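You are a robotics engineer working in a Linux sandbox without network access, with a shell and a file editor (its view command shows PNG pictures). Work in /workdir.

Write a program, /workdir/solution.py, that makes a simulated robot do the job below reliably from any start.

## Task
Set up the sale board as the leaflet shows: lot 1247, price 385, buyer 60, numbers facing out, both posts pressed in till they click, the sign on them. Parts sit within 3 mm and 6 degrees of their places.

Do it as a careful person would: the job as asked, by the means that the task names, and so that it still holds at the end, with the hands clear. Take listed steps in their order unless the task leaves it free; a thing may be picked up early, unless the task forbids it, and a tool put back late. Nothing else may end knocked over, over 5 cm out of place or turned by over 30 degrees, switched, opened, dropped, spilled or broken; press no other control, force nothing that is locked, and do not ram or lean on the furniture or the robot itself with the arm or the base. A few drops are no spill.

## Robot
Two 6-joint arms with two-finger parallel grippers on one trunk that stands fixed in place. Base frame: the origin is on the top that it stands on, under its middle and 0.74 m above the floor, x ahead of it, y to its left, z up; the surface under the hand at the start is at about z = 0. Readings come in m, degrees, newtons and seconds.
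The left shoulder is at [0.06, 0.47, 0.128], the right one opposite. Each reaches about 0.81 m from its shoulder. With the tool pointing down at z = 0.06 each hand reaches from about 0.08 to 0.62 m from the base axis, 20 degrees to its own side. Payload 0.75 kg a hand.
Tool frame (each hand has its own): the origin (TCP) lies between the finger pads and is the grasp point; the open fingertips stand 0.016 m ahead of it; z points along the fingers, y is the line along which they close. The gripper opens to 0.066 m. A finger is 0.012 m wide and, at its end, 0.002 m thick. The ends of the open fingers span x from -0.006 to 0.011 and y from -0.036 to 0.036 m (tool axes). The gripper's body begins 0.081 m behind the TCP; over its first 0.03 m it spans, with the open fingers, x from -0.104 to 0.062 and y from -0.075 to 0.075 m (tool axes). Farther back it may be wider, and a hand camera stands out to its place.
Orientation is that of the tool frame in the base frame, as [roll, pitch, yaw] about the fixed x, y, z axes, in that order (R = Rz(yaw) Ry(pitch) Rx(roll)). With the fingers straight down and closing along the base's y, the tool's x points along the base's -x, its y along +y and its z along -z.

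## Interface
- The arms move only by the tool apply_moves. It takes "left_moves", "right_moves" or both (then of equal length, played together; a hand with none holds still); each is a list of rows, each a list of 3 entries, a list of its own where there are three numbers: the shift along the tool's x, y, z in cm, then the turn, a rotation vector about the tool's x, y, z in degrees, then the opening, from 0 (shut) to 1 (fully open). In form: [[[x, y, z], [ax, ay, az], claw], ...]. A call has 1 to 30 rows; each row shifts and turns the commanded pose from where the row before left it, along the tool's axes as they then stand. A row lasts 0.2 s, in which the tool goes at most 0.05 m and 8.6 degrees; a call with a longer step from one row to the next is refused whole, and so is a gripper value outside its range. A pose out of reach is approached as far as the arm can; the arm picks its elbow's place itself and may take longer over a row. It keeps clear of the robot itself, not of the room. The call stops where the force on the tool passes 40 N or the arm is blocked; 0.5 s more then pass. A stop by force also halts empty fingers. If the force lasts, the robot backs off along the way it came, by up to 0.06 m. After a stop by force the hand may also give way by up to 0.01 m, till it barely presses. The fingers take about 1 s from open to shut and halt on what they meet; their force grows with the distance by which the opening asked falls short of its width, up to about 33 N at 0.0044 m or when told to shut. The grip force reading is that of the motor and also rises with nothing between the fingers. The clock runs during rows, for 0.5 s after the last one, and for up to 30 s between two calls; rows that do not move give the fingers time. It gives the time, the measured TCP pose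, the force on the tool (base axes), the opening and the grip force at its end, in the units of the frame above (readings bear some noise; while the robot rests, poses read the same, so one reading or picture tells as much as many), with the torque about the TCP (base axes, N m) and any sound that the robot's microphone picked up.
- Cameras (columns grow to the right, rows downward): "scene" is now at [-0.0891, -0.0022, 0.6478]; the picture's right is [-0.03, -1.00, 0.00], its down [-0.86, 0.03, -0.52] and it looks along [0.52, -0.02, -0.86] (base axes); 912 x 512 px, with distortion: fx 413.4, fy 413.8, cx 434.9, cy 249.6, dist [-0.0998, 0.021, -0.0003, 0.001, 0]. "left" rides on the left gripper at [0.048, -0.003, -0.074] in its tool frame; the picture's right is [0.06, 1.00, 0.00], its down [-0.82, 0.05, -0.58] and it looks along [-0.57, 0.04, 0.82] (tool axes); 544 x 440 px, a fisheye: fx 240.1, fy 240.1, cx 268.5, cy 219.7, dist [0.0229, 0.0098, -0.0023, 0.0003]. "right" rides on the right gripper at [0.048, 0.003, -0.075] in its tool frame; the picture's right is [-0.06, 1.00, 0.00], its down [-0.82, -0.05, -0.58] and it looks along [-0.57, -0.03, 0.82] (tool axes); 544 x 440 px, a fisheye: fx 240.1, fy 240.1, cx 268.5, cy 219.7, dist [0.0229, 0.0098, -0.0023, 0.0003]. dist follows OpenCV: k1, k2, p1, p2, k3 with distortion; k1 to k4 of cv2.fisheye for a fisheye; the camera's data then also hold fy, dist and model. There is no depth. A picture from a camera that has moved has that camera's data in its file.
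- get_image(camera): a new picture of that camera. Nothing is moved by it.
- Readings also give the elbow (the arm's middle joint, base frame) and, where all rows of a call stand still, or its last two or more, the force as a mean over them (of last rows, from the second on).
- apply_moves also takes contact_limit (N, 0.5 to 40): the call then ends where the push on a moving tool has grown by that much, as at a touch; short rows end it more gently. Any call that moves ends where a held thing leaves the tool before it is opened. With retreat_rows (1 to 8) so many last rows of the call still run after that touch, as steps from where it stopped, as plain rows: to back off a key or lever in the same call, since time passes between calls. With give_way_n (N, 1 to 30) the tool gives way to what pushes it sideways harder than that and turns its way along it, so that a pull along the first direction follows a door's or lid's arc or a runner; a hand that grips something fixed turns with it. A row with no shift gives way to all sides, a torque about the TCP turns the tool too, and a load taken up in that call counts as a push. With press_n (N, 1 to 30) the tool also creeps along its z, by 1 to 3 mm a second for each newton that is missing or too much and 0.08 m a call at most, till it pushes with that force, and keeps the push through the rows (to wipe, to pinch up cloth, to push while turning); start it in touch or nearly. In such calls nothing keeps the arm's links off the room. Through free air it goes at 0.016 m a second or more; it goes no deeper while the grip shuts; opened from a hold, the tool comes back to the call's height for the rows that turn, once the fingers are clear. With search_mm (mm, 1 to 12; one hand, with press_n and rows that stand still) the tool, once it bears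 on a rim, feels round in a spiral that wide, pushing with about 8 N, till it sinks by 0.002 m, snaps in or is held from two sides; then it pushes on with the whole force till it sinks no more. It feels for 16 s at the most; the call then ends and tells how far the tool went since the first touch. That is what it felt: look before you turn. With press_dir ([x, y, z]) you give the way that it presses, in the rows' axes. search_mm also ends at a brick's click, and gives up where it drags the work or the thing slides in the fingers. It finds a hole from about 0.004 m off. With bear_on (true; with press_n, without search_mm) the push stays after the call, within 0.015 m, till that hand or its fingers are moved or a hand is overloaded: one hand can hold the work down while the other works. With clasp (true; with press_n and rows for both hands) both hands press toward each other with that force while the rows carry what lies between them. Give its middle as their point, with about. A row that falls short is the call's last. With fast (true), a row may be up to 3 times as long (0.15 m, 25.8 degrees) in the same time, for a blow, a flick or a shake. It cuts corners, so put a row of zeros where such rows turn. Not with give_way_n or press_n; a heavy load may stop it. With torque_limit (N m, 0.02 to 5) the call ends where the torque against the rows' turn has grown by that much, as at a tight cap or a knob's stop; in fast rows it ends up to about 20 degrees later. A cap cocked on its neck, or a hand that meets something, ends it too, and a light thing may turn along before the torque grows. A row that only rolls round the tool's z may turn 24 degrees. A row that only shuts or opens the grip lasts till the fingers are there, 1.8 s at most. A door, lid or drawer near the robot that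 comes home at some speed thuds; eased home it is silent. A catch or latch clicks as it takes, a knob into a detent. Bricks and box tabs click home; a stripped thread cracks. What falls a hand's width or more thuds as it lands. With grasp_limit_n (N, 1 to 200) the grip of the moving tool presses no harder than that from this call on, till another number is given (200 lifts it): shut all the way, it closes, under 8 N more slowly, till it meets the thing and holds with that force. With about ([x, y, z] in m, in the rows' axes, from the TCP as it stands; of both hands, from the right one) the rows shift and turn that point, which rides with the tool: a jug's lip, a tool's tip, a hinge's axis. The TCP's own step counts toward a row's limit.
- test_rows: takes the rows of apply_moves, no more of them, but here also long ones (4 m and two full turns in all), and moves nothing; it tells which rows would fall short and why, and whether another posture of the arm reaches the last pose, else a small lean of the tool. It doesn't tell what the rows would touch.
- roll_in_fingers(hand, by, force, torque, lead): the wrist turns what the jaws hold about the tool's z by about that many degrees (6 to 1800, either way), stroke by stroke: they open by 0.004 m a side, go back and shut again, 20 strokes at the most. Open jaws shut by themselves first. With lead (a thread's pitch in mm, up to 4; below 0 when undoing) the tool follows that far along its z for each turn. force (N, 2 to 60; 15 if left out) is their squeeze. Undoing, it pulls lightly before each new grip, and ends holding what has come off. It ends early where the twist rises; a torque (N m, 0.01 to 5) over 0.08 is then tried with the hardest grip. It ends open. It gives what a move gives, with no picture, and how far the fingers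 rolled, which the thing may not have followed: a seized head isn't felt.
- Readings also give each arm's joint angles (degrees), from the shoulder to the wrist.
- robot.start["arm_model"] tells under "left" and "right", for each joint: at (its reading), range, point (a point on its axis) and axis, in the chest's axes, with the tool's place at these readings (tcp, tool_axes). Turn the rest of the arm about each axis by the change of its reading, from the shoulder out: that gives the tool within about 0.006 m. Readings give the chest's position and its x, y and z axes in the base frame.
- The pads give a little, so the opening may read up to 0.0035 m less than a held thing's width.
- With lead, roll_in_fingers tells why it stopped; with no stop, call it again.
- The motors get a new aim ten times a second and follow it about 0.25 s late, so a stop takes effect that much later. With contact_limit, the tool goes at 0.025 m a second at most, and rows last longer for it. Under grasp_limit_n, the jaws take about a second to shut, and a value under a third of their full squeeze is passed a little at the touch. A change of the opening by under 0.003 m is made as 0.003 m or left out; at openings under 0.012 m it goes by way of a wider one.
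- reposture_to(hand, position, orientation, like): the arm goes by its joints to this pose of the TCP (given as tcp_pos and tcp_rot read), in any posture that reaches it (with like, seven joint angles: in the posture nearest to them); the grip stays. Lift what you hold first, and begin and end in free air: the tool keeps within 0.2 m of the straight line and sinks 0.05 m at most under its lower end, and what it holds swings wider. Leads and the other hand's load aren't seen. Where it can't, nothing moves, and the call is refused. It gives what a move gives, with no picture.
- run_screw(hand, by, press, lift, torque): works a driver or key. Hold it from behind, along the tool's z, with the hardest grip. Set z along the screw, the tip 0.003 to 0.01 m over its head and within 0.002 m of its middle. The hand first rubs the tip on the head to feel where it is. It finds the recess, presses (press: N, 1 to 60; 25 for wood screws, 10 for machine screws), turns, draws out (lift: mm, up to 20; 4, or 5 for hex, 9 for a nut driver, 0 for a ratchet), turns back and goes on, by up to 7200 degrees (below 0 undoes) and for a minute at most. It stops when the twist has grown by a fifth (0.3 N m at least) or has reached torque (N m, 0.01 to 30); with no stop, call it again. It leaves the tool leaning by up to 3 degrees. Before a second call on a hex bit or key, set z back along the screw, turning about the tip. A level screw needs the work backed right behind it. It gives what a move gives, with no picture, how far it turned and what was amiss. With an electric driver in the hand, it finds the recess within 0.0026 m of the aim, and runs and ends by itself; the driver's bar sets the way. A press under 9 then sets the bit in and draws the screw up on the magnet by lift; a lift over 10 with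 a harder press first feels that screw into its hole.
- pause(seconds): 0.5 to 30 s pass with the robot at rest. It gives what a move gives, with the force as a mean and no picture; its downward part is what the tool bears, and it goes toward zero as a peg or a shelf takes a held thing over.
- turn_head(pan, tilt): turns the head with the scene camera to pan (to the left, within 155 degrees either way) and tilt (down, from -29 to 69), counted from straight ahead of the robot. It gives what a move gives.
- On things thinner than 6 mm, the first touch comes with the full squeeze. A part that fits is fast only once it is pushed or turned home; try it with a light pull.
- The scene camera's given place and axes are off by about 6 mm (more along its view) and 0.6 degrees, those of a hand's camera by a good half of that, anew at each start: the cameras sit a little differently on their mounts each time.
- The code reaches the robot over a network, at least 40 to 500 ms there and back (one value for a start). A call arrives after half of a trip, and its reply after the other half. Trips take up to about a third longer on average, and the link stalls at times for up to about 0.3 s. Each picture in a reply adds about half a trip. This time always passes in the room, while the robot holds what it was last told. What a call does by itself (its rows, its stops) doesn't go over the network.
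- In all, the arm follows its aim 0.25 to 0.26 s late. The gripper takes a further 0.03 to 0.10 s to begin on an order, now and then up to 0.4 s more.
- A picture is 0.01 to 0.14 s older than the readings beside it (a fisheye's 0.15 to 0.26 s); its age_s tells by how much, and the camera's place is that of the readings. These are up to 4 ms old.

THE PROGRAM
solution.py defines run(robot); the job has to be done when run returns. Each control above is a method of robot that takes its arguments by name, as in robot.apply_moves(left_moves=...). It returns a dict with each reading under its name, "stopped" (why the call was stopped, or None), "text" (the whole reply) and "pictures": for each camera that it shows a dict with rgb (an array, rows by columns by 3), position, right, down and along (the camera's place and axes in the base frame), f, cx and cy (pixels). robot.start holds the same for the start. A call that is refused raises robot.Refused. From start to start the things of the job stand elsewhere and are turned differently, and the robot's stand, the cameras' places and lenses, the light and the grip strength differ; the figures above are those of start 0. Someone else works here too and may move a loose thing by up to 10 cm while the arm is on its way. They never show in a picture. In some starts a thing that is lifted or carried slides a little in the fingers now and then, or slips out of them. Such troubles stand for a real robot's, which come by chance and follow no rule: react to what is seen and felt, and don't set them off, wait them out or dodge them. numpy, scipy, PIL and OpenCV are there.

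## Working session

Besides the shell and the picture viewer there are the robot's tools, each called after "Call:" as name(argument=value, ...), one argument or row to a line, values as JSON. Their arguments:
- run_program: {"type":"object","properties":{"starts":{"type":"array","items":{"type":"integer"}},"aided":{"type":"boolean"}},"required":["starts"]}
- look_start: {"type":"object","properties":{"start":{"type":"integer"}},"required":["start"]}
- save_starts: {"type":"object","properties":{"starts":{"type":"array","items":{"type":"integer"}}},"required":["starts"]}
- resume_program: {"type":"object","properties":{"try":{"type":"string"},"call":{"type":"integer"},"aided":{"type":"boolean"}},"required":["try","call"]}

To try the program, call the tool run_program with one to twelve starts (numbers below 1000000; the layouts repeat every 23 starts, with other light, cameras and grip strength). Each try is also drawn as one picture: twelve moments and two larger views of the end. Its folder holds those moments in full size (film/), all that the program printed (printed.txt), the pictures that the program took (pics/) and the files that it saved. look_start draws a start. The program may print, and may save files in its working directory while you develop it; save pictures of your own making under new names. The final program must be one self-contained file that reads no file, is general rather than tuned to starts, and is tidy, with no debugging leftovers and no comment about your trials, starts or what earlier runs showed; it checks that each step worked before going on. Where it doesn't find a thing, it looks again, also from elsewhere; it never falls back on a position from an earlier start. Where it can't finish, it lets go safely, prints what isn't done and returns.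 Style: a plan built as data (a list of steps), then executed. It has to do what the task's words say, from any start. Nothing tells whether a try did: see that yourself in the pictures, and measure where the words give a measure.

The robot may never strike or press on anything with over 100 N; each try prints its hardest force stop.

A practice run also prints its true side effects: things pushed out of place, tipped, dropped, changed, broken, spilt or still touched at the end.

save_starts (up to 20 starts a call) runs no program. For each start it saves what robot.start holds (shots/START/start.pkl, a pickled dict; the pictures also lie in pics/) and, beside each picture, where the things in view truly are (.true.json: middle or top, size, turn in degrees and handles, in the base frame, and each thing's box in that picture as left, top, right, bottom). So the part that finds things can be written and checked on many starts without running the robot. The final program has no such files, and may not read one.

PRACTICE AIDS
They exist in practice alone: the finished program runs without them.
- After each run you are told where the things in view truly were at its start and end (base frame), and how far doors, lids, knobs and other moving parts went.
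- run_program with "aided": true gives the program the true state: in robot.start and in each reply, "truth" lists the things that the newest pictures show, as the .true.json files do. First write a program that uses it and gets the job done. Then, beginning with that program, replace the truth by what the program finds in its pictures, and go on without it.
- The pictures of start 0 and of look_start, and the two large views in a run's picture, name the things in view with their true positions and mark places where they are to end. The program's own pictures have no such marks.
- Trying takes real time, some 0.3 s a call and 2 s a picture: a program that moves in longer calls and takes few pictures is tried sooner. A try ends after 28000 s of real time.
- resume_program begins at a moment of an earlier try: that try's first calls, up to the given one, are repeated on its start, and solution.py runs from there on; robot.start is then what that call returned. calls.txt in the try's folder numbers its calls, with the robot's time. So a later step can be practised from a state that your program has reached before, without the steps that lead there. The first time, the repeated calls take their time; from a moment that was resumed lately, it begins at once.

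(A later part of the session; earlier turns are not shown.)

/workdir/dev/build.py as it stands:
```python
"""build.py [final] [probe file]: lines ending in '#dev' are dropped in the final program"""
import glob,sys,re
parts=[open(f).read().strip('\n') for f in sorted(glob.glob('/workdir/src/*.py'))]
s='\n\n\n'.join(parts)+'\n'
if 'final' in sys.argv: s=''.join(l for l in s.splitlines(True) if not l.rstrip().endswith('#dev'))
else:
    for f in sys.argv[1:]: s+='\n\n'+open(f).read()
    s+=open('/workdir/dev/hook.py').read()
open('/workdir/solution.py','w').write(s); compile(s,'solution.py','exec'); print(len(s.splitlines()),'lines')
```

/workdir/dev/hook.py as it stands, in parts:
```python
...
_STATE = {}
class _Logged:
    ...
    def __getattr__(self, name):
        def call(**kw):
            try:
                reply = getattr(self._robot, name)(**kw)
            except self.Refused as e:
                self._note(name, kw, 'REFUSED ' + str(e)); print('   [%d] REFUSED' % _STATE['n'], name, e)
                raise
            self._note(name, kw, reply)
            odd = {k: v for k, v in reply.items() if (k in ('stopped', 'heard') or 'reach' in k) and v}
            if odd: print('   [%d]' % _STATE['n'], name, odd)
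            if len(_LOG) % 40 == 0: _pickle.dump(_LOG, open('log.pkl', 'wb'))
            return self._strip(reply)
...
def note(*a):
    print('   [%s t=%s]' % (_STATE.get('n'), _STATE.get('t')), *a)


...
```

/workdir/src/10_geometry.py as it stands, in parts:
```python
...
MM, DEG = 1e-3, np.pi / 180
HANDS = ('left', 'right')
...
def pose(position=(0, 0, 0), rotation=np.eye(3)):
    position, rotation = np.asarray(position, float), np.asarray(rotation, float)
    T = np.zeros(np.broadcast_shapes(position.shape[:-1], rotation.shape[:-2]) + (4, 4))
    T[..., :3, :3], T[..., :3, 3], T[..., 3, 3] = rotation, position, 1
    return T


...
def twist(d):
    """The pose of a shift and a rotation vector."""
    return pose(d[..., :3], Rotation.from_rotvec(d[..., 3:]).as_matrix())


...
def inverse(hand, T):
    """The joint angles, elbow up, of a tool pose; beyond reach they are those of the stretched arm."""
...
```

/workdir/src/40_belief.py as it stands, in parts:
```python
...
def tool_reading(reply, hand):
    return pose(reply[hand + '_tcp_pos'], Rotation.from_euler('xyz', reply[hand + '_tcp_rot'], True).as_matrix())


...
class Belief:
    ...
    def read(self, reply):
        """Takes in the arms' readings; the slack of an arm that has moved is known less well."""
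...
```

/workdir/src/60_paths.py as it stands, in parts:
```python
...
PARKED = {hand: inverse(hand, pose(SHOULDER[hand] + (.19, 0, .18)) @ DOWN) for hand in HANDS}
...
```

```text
   [13 t=30.0] left board 214 0.94 0.95; post 14 0.77 0.85; white 61 0.68 0.89; !!yellow 91 0.54 0.94; yellow 65 0.85 0.99; blue 58 0.99 0.97
   [15 t=32.8] left board 260 0.73 0.95; leaflet 68 0.46 0.88; white 16 0.77 0.83; white 37 0.74 0.93; yellow 83 0.77 0.99; blue 63 0.82 0.99
   [18 t=45.9] right board 586 0.90 0.94; leaflet 22 1.00 1.00; sign 56 0.98 0.44; holder 61 0.68 0.98; post 32 0.84 1.00; !!white 40 0.46 0.82; white 26 0.64 0.99; white 20 0.65 0.96; white 35 1.00 1.00; yellow 25 0.93 0.99; yellow 29 1.00 1.00; yellow 27 0.90 0.99; yellow 30 1.00 0.99; blue 22 0.72 0.82
   [21 t=54.7] right leaflet 38 0.69 0.66; holder 111 1.00 1.00; post 30 0.54 1.00; post 26 0.92 1.00; white 107 0.71 0.85
   [23 t=60.4] right board 445 0.95 0.96; sign 22 0.57 0.72; white 94 0.84 0.77; white 34 0.59 0.99; yellow 30 0.69 1.00; blue 23 0.92 0.68
   [25 t=65.0] right leaflet 119 0.87 0.75; sign 84 1.00 0.52; !!white 82 0.33 1.00
   [27 t=71.7] right white 38 0.90 0.90; yellow 49 0.78 1.00; blue 108 1.00 0.96
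   [29 t=76.3] scene board 832 0.93 0.93; leaflet 131 0.79 0.70; sign 123 1.00 0.60; holder 55 0.95 1.00; post 35 0.89 0.98; post 35 0.89 0.99; white 39 1.00 1.00; white 42 0.82 1.00; white 28 1.00 0.97; white 37 0.84 0.93; yellow 44 1.00 1.00; yellow 46 1.00 1.00; yellow 42 0.92 0.99; yellow 40 0.93 0.99; blue 41 0.98 0.99; blue 44 0.88 0.73
calls 30 pictures 12 t 76.3 cpu 9

start 8: the program ran to its end; ended at 70 s after 30 calls; force stops 0; side effects: none; picture: runs/011_start8/film.png
truly, at the start (base frame, m): stepped board middle [0.263, 0.064, 0.066], turned -90.0 degrees; figure three block middle [0.122, -0.017, 0.028], turned 130.0 degrees; figure one block middle [0.1, 0.191, 0.028], turned 37.0 degrees; figure zero block middle [0.327, 0.314, 0.028], turned -174.0 degrees; figure seven block middle [0.203, 0.351, 0.028], turned 179.0 degrees; figure five block middle [0.309, 0.259, 0.028], turned 53.0 degrees; figure four block middle [0.251, -0.147, 0.028], turned 113.0 degrees; figure six block middle [0.342, -0.135, 0.028], turned -143.0 degrees; figure eight block middle [0.129, -0.27, 0.028], turned 144.0 degrees; figure two block middle [0.197, -0.13, 0.028], turned 15.0 degrees; red sign middle [0.447, 0.404, 0.025], turned -4.0 degrees; brass post middle [0.206, -0.308, 0.052], turned -90.0 degrees; brass post middle [0.206, -0.364, 0.052], turned -90.0 degrees; post holder middle [0.206, -0.336, 0.012], turned -90.0 degrees; figure nine block middle [0.255, 0.323, 0.028], turned -87.0 degrees; leaflet middle [0.556, -0.297, 0.133], turned -92.0 degrees
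truly, at the end (base frame, m): stepped board middle [0.263, 0.064, 0.066], turned -90.0 degrees; figure three block middle [0.122, -0.017, 0.028], turned 130.0 degrees; figure one block middle [0.1, 0.191, 0.028], turned 37.0 degrees; figure zero block middle [0.327, 0.314, 0.028], turned -174.0 degrees; figure seven block middle [0.203, 0.351, 0.028], turned 179.0 degrees; figure five block middle [0.309, 0.259, 0.028], turned 53.0 degrees; figure four block middle [0.251, -0.147, 0.028], turned 113.0 degrees; figure six block middle [0.342, -0.135, 0.028], turned -143.0 degrees; figure eight block middle [0.129, -0.27, 0.028], turned 144.0 degrees; figure two block middle [0.197, -0.13, 0.028], turned 15.0 degrees; red sign middle [0.447, 0.404, 0.025], turned -4.0 degrees; brass post middle [0.206, -0.308, 0.052], turned -90.0 degrees; brass post middle [0.206, -0.364, 0.052], turned -90.0 degrees; figure nine block middle [0.255, 0.323, 0.028], turned -87.0 degrees; post holder middle [0.206, -0.336, 0.012], turned -90.0 degrees; dome nut middle [0.085, 0.685, 0.011], turned -56.0 degrees
   [4] apply_moves {'stopped': 'stopped in row 9 (right hand): the arm was blocked (upper arm on something outside); the commanded pose is now the measured one'}
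   [5 t=7.7] scene +board 756 0.95 0.95; +leaflet 136 0.79 0.73; +sign 98 0.94 0.47; +holder 61 0.94 0.85; +white 39 1.00 1.00; +white 37 0.95 1.00; +white 32 1.00 0.99; +white 37 0.88 0.98; +yellow 37 1.00 1.00; +yellow 27 1.00 0.99; +yellow 40 0.91 1.00; +yellow 37 0.93 1.00; +blue 35 0.95 0.91; +blue 38 0.95 0.71
   [7 t=19.3] left board 611 0.89 0.95; leaflet 39 1.00 1.00; sign 14 1.00 0.67; holder 36 0.83 0.98; post 28 0.71 0.97; post 28 0.67 0.88; !!white 32 0.39 0.97; white 29 0.82 0.93; white 25 0.92 0.83; !!white 35 0.35 0.89; yellow 42 0.89 0.99; yellow 37 0.88 0.99; yellow 36 0.93 1.00; yellow 38 0.90 1.00; blue 35 1.00 0.93
   [10 t=28.7] left board 87 0.69 0.78; !!white 42 0.25 0.99; !!white 49 0.49 0.87; yellow 80 0.87 0.95; yellow 74 0.65 1.00; blue 73 0.90 0.96
   [12 t=32.4] left board 164 0.82 0.79; sign 19 1.00 0.91; white 77 0.63 0.87; white 55 0.67 0.99; yellow 18 0.82 1.00
   [14 t=36.1] left sign 122 1.00 0.54; !!white 47 0.48 0.71; yellow 83 0.56 1.00; blue 87 0.88 0.96
   [16 t=39.2] left sign 58 0.95 0.72; white 87 0.81 0.99; yellow 26 0.85 1.00; yellow 96 0.76 0.98; blue 82 0.96 0.96
   [20 t=48.2] right board 622 0.89 0.92; sign 80 0.98 0.43; !!white 44 0.50 0.87; white 51 0.83 0.97; white 50 0.87 0.95; white 26 0.69 0.94; yellow 47 1.00 1.00; yellow 25 1.00 1.00; yellow 24 1.00 1.00; blue 35 0.82 0.71
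   [22 t=51.9] right board 206 0.81 0.98; !!leaflet 45 0.22 0.50; sign 57 0.79 0.32; white 53 0.57 0.85; blue 88 0.91 0.97
   [24 t=55.3] right board 535 0.92 0.98; !!leaflet 24 0.12 0.73; sign 24 1.00 0.58; !!white 32 0.44 0.82; white 67 0.93 0.80; white 99 0.77 0.99; yellow 58 0.84 1.00; blue 70 0.70 0.89
   [26 t=60.3] right board 26 1.00 1.00; !!white 73 0.46 0.82; yellow 97 0.65 0.93
   [28 t=64.3] right board 532 0.91 0.93; !!white 40 0.52 0.87; white 91 0.90 0.81; white 64 0.99 0.99; !!white 14 0.39 0.92; yellow 15 0.91 0.84; blue 39 1.00 0.88
   [30 t=69.6] scene board 754 0.96 0.95; leaflet 152 0.72 0.74; sign 98 0.94 0.58; holder 54 1.00 0.99; post 33 0.78 0.99; post 33 0.89 0.98; white 39 1.00 1.00; white 37 0.95 1.00; white 32 1.00 0.99; white 38 0.92 0.99; yellow 37 1.00 1.00; yellow 27 1.00 0.99; yellow 39 0.95 0.99; yellow 37 0.93 1.00; blue 35 0.95 0.95; blue 38 0.95 0.75
calls 31 pictures 12 t 69.6 cpu 10

start 9: the program ran to its end; ended at 81 s after 30 calls; force stops 0; side effects: none; picture: runs/011_start9/film.png
truly, at the start (base frame, m): stepped board middle [0.447, 0.007, 0.066], turned -2.0 degrees; figure three block middle [0.219, 0.082, 0.028], turned -72.0 degrees; figure one block middle [0.124, 0.133, 0.028], turned -3.0 degrees; figure zero block middle [0.139, 0.252, 0.028], turned -30.0 degrees; figure seven block middle [0.132, 0.047, 0.028], turned -170.0 degrees; figure five block middle [0.191, 0.333, 0.028], turned 90.0 degrees; figure four block middle [0.329, -0.148, 0.028], turned 138.0 degrees; figure six block middle [0.409, -0.374, 0.028], turned 159.0 degrees; figure eight block middle [0.012, -0.254, 0.028], turned -106.0 degrees; figure two block middle [0.1, -0.018, 0.028], turned -47.0 degrees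; red sign middle [0.436, 0.282, 0.025], turned -117.0 degrees; brass post middle [0.369, -0.215, 0.052], turned -111.0 degrees; brass post middle [0.349, -0.268, 0.052], turned -111.0 degrees; post holder middle [0.359, -0.241, 0.012], turned -111.0 degrees; figure nine block middle [0.305, 0.273, 0.028], turned -87.0 degrees; leaflet middle [0.606, -0.35, 0.133], turned -91.0 degrees
truly, at the end (base frame, m): stepped board middle [0.447, 0.007, 0.066], turned -2.0 degrees; figure three block middle [0.219, 0.082, 0.028], turned -72.0 degrees; figure one block middle [0.124, 0.133, 0.028], turned -3.0 degrees; figure zero block middle [0.139, 0.252, 0.028], turned -30.0 degrees; figure seven block middle [0.132, 0.047, 0.028], turned -170.0 degrees; figure five block middle [0.191, 0.333, 0.028], turned 90.0 degrees; figure four block middle [0.329, -0.148, 0.028], turned 138.0 degrees; figure six block middle [0.409, -0.374, 0.028], turned 159.0 degrees; figure eight block middle [0.012, -0.254, 0.028], turned -106.0 degrees; figure two block middle [0.1, -0.018, 0.028], turned -47.0 degrees; red sign middle [0.436, 0.282, 0.025], turned -117.0 degrees; brass post middle [0.369, -0.215, 0.052], turned -111.0 degrees; brass post middle [0.349, -0.268, 0.052], turned -111.0 degrees; figure nine block middle [0.305, 0.273, 0.028], turned -87.0 degrees; dome nut middle [0.135, 0.635, 0.011], turned -56.0 degrees; middle cheek middle [0.265, 0.709, 0.014], turned -90.0 degrees
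   [5 t=10.6] scene +board 522 0.94 0.97; +leaflet 136 0.77 0.74; +sign 115 0.95 0.75; +holder 72 0.96 0.83; +white 45 1.00 0.99; +white 39 0.96 0.98; +white 42 1.00 0.97; +white 41 0.96 0.91; +yellow 38 0.95 1.00; +yellow 39 0.93 0.99; +yellow 41 0.95 0.99; +yellow 40 0.92 1.00; +blue 45 0.84 0.61; +blue 35 0.79 0.85
   [7 t=21.0] left board 535 0.97 0.99; leaflet 115 0.65 0.78; sign 82 0.98 0.95; !!white 23 0.54 0.94; !!white 25 0.53 0.92; yellow 49 0.91 1.00; blue 29 0.95 0.86
   [9 t=26.2] left board 327 0.93 0.98; sign 27 0.87 0.62; yellow 81 0.94 0.94; yellow 39 1.00 0.99; yellow 50 0.97 0.99
   [11 t=31.1] left board 22 1.00 1.00; white 100 0.72 0.99; white 75 0.58 0.78; yellow 71 0.94 0.93; yellow 45 1.00 0.99; blue 50 0.92 0.68
   [13 t=37.0] left board 34 0.92 0.75; sign 149 1.00 0.59; yellow 93 0.77 0.89
   [15 t=42.1] left yellow 18 1.00 1.00; blue 95 0.94 0.77
   [18 t=51.5] right board 589 0.97 0.99; leaflet 118 0.74 0.79; white 30 0.86 0.98
   [21 t=60.6] right white 107 0.58 1.00; white 98 0.94 1.00; !!white 27 0.01 0.64; yellow 14 1.00 1.00
   [23 t=65.3] right leaflet 28 1.00 0.63; holder 102 0.97 0.98; post 73 0.66 0.97; post 62 0.55 0.90; white 81 0.96 0.87; yellow 16 0.87 0.99; !!blue 51 0.54 0.69
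   [24] apply_moves {'right hand out of reach, approached as far as the arm can': "row 15 (row 15: the arm would meet the robot's body; short by 0.011 m and 4.0 degrees)"}
   [25 t=69.9] right yellow 85 0.95 1.00
   [28 t=75.7] right board 326 0.82 0.91; !!leaflet 49 0.35 0.64; holder 87 0.92 0.99; post 48 0.87 0.95; !!post 25 0.43 0.98; white 15 0.57 0.70; !!white 23 0.21 0.97; blue 82 0.73 0.94
   [30 t=80.5] scene board 525 0.95 0.96; leaflet 135 0.77 0.75; sign 115 0.95 0.69; holder 66 1.00 0.98; post 35 0.79 0.94; post 35 0.84 0.94; white 45 1.00 0.99; white 39 0.96 1.00; white 42 1.00 0.97; white 41 0.96 0.93; yellow 38 0.96 0.99; yellow 38 0.95 1.00; yellow 41 0.95 1.00; yellow 40 0.92 1.00; blue 45 0.88 0.65; blue 35 0.83 0.84
calls 31 pictures 12 t 80.5 cpu 9

start 10: the program ran to its end; ended at 85 s after 33 calls; force stops 0; side effects: none; picture: runs/011_start10/film.png
truly, at the start (base frame, m): stepped board middle [0.315, -0.014, 0.066], turned 35.0 degrees; figure three block middle [0.213, 0.288, 0.028], turned -56.0 degrees; figure one block middle [0.389, 0.463, 0.028], turned -51.0 degrees; figure zero block middle [0.397, 0.27, 0.028], turned -22.0 degrees; figure seven block middle [0.258, 0.503, 0.028], turned -108.0 degrees; figure five block middle [0.137, 0.208, 0.028], turned 112.0 degrees; figure four block middle [0.131, -0.226, 0.028], turned 105.0 degrees; figure six block middle [0.217, -0.308, 0.028], turned -75.0 degrees; figure eight block middle [0.243, -0.238, 0.028], turned -114.0 degrees; figure two block middle [0.39, -0.23, 0.028], turned -168.0 degrees; red sign middle [0.507, 0.312, 0.025], turned 68.0 degrees; brass post middle [0.4, -0.297, 0.052], turned -51.0 degrees; brass post middle [0.436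, -0.341, 0.052], turned -51.0 degrees; post holder middle [0.418, -0.319, 0.012], turned -51.0 degrees; figure nine block middle [0.305, 0.323, 0.028], turned -87.0 degrees; leaflet middle [0.619, -0.347, 0.133], turned -90.0 degrees
truly, at the end (base frame, m): stepped board middle [0.315, -0.014, 0.066], turned 35.0 degrees; figure three block middle [0.213, 0.288, 0.028], turned -56.0 degrees; figure one block middle [0.389, 0.463, 0.028], turned -51.0 degrees; figure zero block middle [0.397, 0.27, 0.028], turned -22.0 degrees; figure seven block middle [0.258, 0.503, 0.028], turned -108.0 degrees; figure five block middle [0.137, 0.208, 0.028], turned 112.0 degrees; figure four block middle [0.131, -0.226, 0.028], turned 105.0 degrees; figure six block middle [0.217, -0.308, 0.028], turned -75.0 degrees; figure eight block middle [0.243, -0.238, 0.028], turned -114.0 degrees; figure two block middle [0.39, -0.23, 0.028], turned -168.0 degrees; red sign middle [0.507, 0.312, 0.025], turned 68.0 degrees; brass post middle [0.4, -0.297, 0.052], turned -51.0 degrees; brass post middle [0.436, -0.341, 0.052], turned -51.0 degrees; figure nine block middle [0.305, 0.323, 0.028], turned -87.0 degrees; post holder middle [0.418, -0.319, 0.012], turned -51.0 degrees; dome nut middle [0.135, 0.685, 0.011], turned -56.0 degrees
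   [4] apply_moves {'stopped': 'stopped in row 9 (right hand): the arm was blocked (upper arm on something outside); the commanded pose is now the measured one'}
   [5 t=8.5] scene +board 525 0.97 0.98; +sign 88 0.98 0.49; +holder 48 0.86 0.81; +white 35 0.98 0.99; +white 36 0.93 0.95; +white 34 0.88 0.99; +white 32 0.85 0.99; +yellow 41 0.96 0.99; +yellow 41 0.90 1.00; +yellow 37 0.95 1.00; +yellow 32 0.94 1.00; +blue 35 0.94 0.79; +blue 32 0.89 0.76
   [6] apply_moves {'left hand out of reach, approached as far as the arm can': "row 27 (row 27: the arm would meet the robot's body; short by 0.012 m and 4.0 degrees)"}
   [7 t=20.0] left board 442 0.97 0.99; sign 51 0.93 0.41; white 31 0.86 0.96; white 32 0.82 0.97; !!yellow 33 0.55 1.00; yellow 41 0.95 0.99; yellow 36 0.86 0.99; blue 28 0.90 0.91; blue 39 1.00 0.72
   [11 t=30.4] left sign 80 1.00 0.59; white 58 0.95 0.93
   [14 t=39.5] left board 25 0.78 1.00; yellow 27 0.95 0.93
   [16 t=43.6] left white 48 1.00 1.00; yellow 51 0.61 1.00; yellow 36 0.64 1.00
   [18 t=46.9] left board 262 0.86 0.99; !!post 29 0.94 0.32; !!post 28 0.71 0.24; white 17 0.61 0.91; yellow 62 0.75 0.99; yellow 75 0.71 0.97; yellow 22 0.72 1.00; blue 14 0.78 1.00; leaflet 18 0.91 0.75
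   [22 t=56.6] right board 526 0.96 0.99; sign 21 1.00 0.56; holder 33 1.00 0.99; post 30 0.63 0.94; post 36 0.58 1.00; white 35 0.94 0.97; white 33 0.85 0.99; yellow 30 0.76 1.00; leaflet 30 0.97 0.75
   [24 t=63.4] right board 213 0.84 0.79; !!white 64 0.26 0.81; yellow 63 0.85 1.00; blue 93 0.88 0.99
   [26 t=66.5] right board 250 0.85 0.75; !!white 63 0.20 0.81; yellow 87 0.62 0.99; blue 14 1.00 1.00
   [28 t=69.9] right board 494 0.89 0.84; sign 31 1.00 0.46; !!white 23 0.31 0.77; white 83 0.80 0.93; yellow 68 0.89 1.00; !!leaflet 29 0.12 0.83
   [31 t=78.6] right white 83 0.94 0.86
   [33 t=84.8] scene board 525 0.96 0.98; sign 88 0.98 0.43; holder 42 1.00 0.98; post 32 0.89 0.87; post 32 0.82 0.99; white 35 0.98 1.00; white 36 0.95 0.95; white 33 0.94 0.98; white 31 0.89 0.99; yellow 41 0.96 0.99; yellow 41 0.86 1.00; yellow 37 0.95 1.00; yellow 32 0.89 1.00; blue 35 0.92 0.85; blue 32 0.89 0.78; !!leaflet 99 0.36 0.67
calls 34 pictures 12 t 84.8 cpu 9

start 11: the program ran to its end; ended at 73 s after 31 calls; force stops 0; side effects: none; picture: runs/011_start11/film.png
truly, at the start (base frame, m): stepped board middle [0.318, -0.069, 0.066], turned 87.0 degrees; figure three block middle [0.155, -0.16, 0.028], turned -170.0 degrees; figure one block middle [0.525, 0.154, 0.028], turned 8.0 degrees; figure zero block middle [0.136, 0.202, 0.028], turned 100.0 degrees; figure seven block middle [0.129, -0.065, 0.028], turned -63.0 degrees; figure five block middle [0.151, 0.051, 0.028], turned -50.0 degrees; figure four block middle [0.389, -0.297, 0.028], turned 169.0 degrees; figure six block middle [0.287, -0.402, 0.028], turned -158.0 degrees; figure eight block middle [0.205, -0.416, 0.028], turned 98.0 degrees; figure two block middle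 [0.316, -0.3, 0.028], turned -106.0 degrees; red sign middle [0.31, 0.287, 0.025], turned -91.0 degrees; brass post middle [0.234, -0.273, 0.052], turned -77.0 degrees; brass post middle [0.247, -0.328, 0.052], turned -77.0 degrees; leaflet middle [0.546, -0.38, 0.133], turned -88.0 degrees; outer cheek middle [0.312, 0.653, 0.015], turned -90.0 degrees; plate rest middle [0.265, 0.655, 0.006], turned -90.0 degrees
truly, at the end (base frame, m): stepped board middle [0.318, -0.069, 0.066], turned 87.0 degrees; figure three block middle [0.155, -0.16, 0.028], turned -170.0 degrees; figure one block middle [0.525, 0.154, 0.028], turned 8.0 degrees; figure zero block middle [0.136, 0.202, 0.028], turned 100.0 degrees; figure seven block middle [0.129, -0.065, 0.028], turned -63.0 degrees; figure five block middle [0.151, 0.051, 0.028], turned -50.0 degrees; figure four block middle [0.389, -0.297, 0.028], turned 169.0 degrees; figure six block middle [0.287, -0.402, 0.028], turned -158.0 degrees; figure eight block middle [0.205, -0.416, 0.028], turned 98.0 degrees; figure two block middle [0.316, -0.3, 0.028], turned -106.0 degrees; red sign middle [0.31, 0.287, 0.025], turned -91.0 degrees; brass post middle [0.234, -0.273, 0.052], turned -77.0 degrees; brass post middle [0.247, -0.328, 0.052], turned -77.0 degrees; post holder middle [0.24, -0.3, 0.012], turned -77.0 degrees; middle cheek middle [0.215, 0.659, 0.014], turned -90.0 degrees; outer cheek middle [0.312, 0.653, 0.015], turned -90.0 degrees
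   [5 t=4.6] scene +board 423 0.96 0.96; +leaflet 104 0.79 0.78; +sign 105 0.88 0.57; +holder 50 0.87 0.89; +white 33 1.00 1.00; +white 30 1.00 0.99; +white 29 0.97 0.99; +white 32 0.87 0.96; +yellow 34 0.96 1.00; +yellow 30 0.95 1.00; +yellow 30 0.94 0.99; +yellow 34 0.94 1.00; +blue 36 0.95 0.95; +blue 31 0.89 0.74
   [8 t=17.9] left board 531 0.93 0.99; post 37 0.57 0.83; post 31 0.78 0.96; white 41 0.77 0.66; white 17 0.93 0.99; yellow 42 0.89 0.99; yellow 26 1.00 0.99; yellow 45 0.82 1.00; blue 26 0.86 0.67
   [10 t=21.6] left board 183 0.68 1.00; sign 57 1.00 0.97; yellow 99 0.74 0.99; blue 74 0.88 0.65
   [12 t=26.7] left !!board 29 0.31 0.85; white 86 1.00 0.99
   [14 t=32.1] left white 56 0.80 0.75; yellow 40 0.88 0.99; yellow 79 0.96 1.00; !!blue 38 0.18 0.83
   [16 t=34.9] left board 23 1.00 1.00; !!white 20 0.13 0.78; yellow 23 0.83 0.96; yellow 72 0.66 1.00; blue 80 0.57 0.74
   [19 t=45.0] right board 538 0.90 0.99; leaflet 115 0.69 0.81; sign 21 0.91 0.94; holder 20 0.79 1.00; post 33 0.92 1.00; white 27 0.77 0.95; white 34 0.95 0.94; white 21 0.89 0.94; yellow 40 1.00 1.00; yellow 17 0.84 0.99
   [21 t=49.4] right board 108 0.63 0.97; leaflet 19 1.00 0.73; holder 81 0.96 0.98; post 34 0.93 1.00; post 60 0.71 1.00; white 88 0.96 0.91; white 87 0.92 1.00; yellow 55 0.95 1.00; blue 63 0.91 0.90
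   [22] apply_moves {'right hand out of reach, approached as far as the arm can': "row 9 (row 9: the arm would meet the robot's body; short by 0.006 m and 1.0 degrees)"}
   [23 t=52.6] right board 247 0.77 0.96; !!leaflet 18 0.43 0.75; holder 36 1.00 0.98; post 41 0.82 0.93; post 41 0.82 0.96; white 21 0.72 1.00; white 27 0.88 0.96; yellow 46 0.81 1.00; yellow 46 1.00 1.00; blue 37 0.95 0.56
   [27 t=63.4] right !!white 80 0.92 0.32; yellow 83 0.96 0.93; blue 55 0.79 0.91
   [29 t=68.5] right board 341 0.89 0.96; holder 93 0.92 1.00; post 65 0.58 0.99; post 36 0.70 1.00; !!white 18 0.53 0.70; !!white 25 0.49 0.95; white 55 0.85 1.00; yellow 22 0.89 0.99; yellow 52 1.00 0.89; !!blue 83 0.49 0.93
   [31 t=72.6] scene board 423 0.95 0.94; leaflet 101 0.74 0.75; sign 100 1.00 0.57; holder 44 0.93 1.00; post 33 0.76 0.97; post 33 0.76 1.00; white 33 1.00 1.00; white 30 1.00 0.99; white 29 0.97 1.00; white 32 0.90 0.95; yellow 34 1.00 1.00; yellow 30 0.93 1.00; yellow 29 0.94 1.00; yellow 34 0.94 1.00; blue 36 0.95 0.98; blue 32 0.89 0.75
calls 32 pictures 12 t 72.6 cpu 10
```

```bash
cd /workdir
python - <<'E'
s=open('dev/hook.py').read()
s=s.replace("""    print('   [%s t=%s]' % (_STATE.get('n'), _STATE.get('t')), *a)""","""    with open('notes.txt', 'a') as f: print('[%s t=%s]' % (_STATE.get('n'), _STATE.get('t')), *a, file=f)""")
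s=s.replace("if odd: print('   [%d]' % _STATE['n'], name, odd)","if odd: note(name, odd)").replace("print('   [%d] REFUSED' % _STATE['n'], name, e)","note('REFUSED', name, e)")
open('dev/hook.py','w').write(s)
E
cat >> dev/lib.py <<'E'
def load(run):
    L=pickle.load(open(glob.glob(f'/workdir/runs/{run}/log.pkl')[0],'rb'))
    for n,kw,r in L:
        if isinstance(r,dict):
            for p in (r.get('pictures') or {}).values(): p['rgb']=cv2.imdecode(p['rgb'],1)
    return L
E
cd dev; cat > s5.py <<'E'
from lib import *
for i in range(12):
    L=load(f'011_start{i}'); order={}
    for k,(n,kw,r) in enumerate(L):
        if n=='reposture_to' and isinstance(r,dict): order[kw['hand']]=pose(kw['position'],Rotation.from_euler('xyz',kw['orientation'],True).as_matrix())
        if n=='apply_moves':
            h='left' if 'left_moves' in kw else 'right'; Ts=[]
            for p,a,c in kw[h+'_moves']: order[h]=order[h]@twist(np.r_[np.array(p)/100,np.radians(a)]); Ts.append(order[h])
            odd=[v for kk,v in r.items() if 'reach' in kk or kk=='stopped' and v]
            if odd:
                row=int(odd[0].split('row ')[1].split()[0]); print(i,h,odd[0][:60],'\n    asked',inverse(h,Ts[row-1])/DEG,Ts[row-1][:3,3],'got',inverse(h,tool_reading(r,h))/DEG); order[h]=tool_reading(r,h)
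for h in HANDS: print(PARKED[h]/DEG)
E
python s5.py
```

```text
0 left row 14 (row 14: the arm would meet the robot's body; short b 
    asked [ -79.7    11.42   98.38  -27.38   92.06 -131.61] [0.03 0.13 0.14] got [ -76.67   12.73   95.65  -26.18   91.43 -123.9 ]
0 left row 3 (row 3: the arm would meet the robot's body; short by  
    asked [ -78.11   11.     96.47  -22.     90.15 -119.48] [0.06 0.12 0.14] got [ -76.68   12.75   95.61  -25.71   91.53 -123.36]
1 right row 10 (row 10: the arm would meet the robot's body; short b 
    asked [ 77.17  -1.38 116.75 -18.84  61.98  62.38] [ 0.19 -0.15  0.11] got [ 76.76  -1.27 117.79 -17.98  65.07  65.32]
2 right stopped in row 8 (right hand): the arm was blocked (upper ar 
    asked [ 42.42 -29.92 102.17  -0.2  107.62  -0.25] [ 0.2  -0.34  0.31] got [ 48.88 -21.67 100.27  -0.41 105.56   5.46]
2 right row 9 (row 9: the arm would meet the robot's body; short by  
    asked [ 77.53  14.79  64.95 -12.06  86.29 117.79] [ 0.2  -0.01  0.27] got [ 76.67  17.08  62.37 -10.47  88.75 123.42]
4 right row 17 (row 17: the arm would meet the robot's body; short b 
    asked [ 78.1  -12.37 134.54 -41.54  69.86  75.34] [ 0.23 -0.27  0.12] got [ 76.63  -9.74 130.58 -39.27  70.82  76.96]
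5 right stopped in row 8 (right hand): the arm was blocked (upper ar 
    asked [ 26.6  -29.94 102.17   0.27 107.61  -0.22] [ 0.23 -0.38  0.31] got [ 39.33 -27.14 101.62   0.26 106.61   2.51]
5 left row 10 (row 10: the arm would meet the robot's body; short b 
    asked [ -77.57   11.19   87.82   26.33   74.5  -102.39] [0.24 0.06 0.18] got [ -76.64   13.5    86.3    25.52   75.11 -103.21]
5 right row 14 (row 14: the arm would meet the robot's body; short b 
    asked [ 77.71  13.66  95.31   2.5   44.64 -38.68] [0.16 0.02 0.13] got [ 76.85  12.82  97.77  -1.36  45.33 -30.45]
8 right stopped in row 9 (right hand): the arm was blocked (upper ar 
    asked [ 43.32 -29.95 102.19  -0.18 107.59  -0.24] [ 0.2  -0.34  0.31] got [ 50.81 -21.82  97.78  -0.17 105.59   8.66]
9 right row 15 (row 15: the arm would meet the robot's body; short b 
    asked [ 77.58 -10.23 126.29  29.29  77.82 -69.83] [ 0.02 -0.22  0.13] got [ 76.64  -7.6  124.29  26.69  79.46 -73.25]
10 right stopped in row 9 (right hand): the arm was blocked (upper ar 
    asked [ 42.29 -29.92 102.16  -0.23 107.4   -0.19] [ 0.2  -0.34  0.31] got [ 49.03 -23.06  96.85  -0.55 107.39   8.47]
10 left row 27 (row 27: the arm would meet the robot's body; short b 
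    asked [-78.31   7.04  69.58  21.73  95.41 124.68] [0.22 0.08 0.3 ] got [-76.56   6.53  70.77  20.7   96.04 122.43]
11 right row 9 (row 9: the arm would meet the robot's body; short by  
    asked [ 77.91  11.21  84.01 -16.69 114.64 167.28] [ 0.18 -0.17  0.22] got [ 76.41  12.7   85.07 -15.65 114.07 166.57]
[  0.   -29.57 102.17   0.   107.4    0.  ]
[  0.   -29.57 102.17   0.   107.4    0.  ]
```

```bash
cd /workdir; wc -l src/*.py dev/*.py
```

```text
   128 src/10_geometry.py
   160 src/20_shapes.py
   247 src/30_view.py
   213 src/40_belief.py
    81 src/60_paths.py
   127 src/70_arms.py
     9 dev/build.py
    20 dev/fake.py
    54 dev/feas.py
   117 dev/fitlib.py
    58 dev/hook.py
    63 dev/kin.py
    36 dev/lib.py
    11 dev/mont.py
    32 dev/p_survey.py
    12 dev/plot.py
    61 dev/probe_base.py
    21 dev/reach.py
    28 dev/s1.py
    21 dev/s2.py
    15 dev/s3.py
    18 dev/s4.py
    12 dev/s5.py
    22 dev/t1.py
    21 dev/t10.py
    15 dev/t11.py
    32 dev/t12.py
    23 dev/t2.py
    25 dev/t3.py
    36 dev/t4.py
    20 dev/t5.py
    18 dev/t6.py
    43 dev/t7.py
    22 dev/t8.py
    15 dev/t9.py
    11 dev/tile.py
    20 dev/vis.py
  1867 total
```

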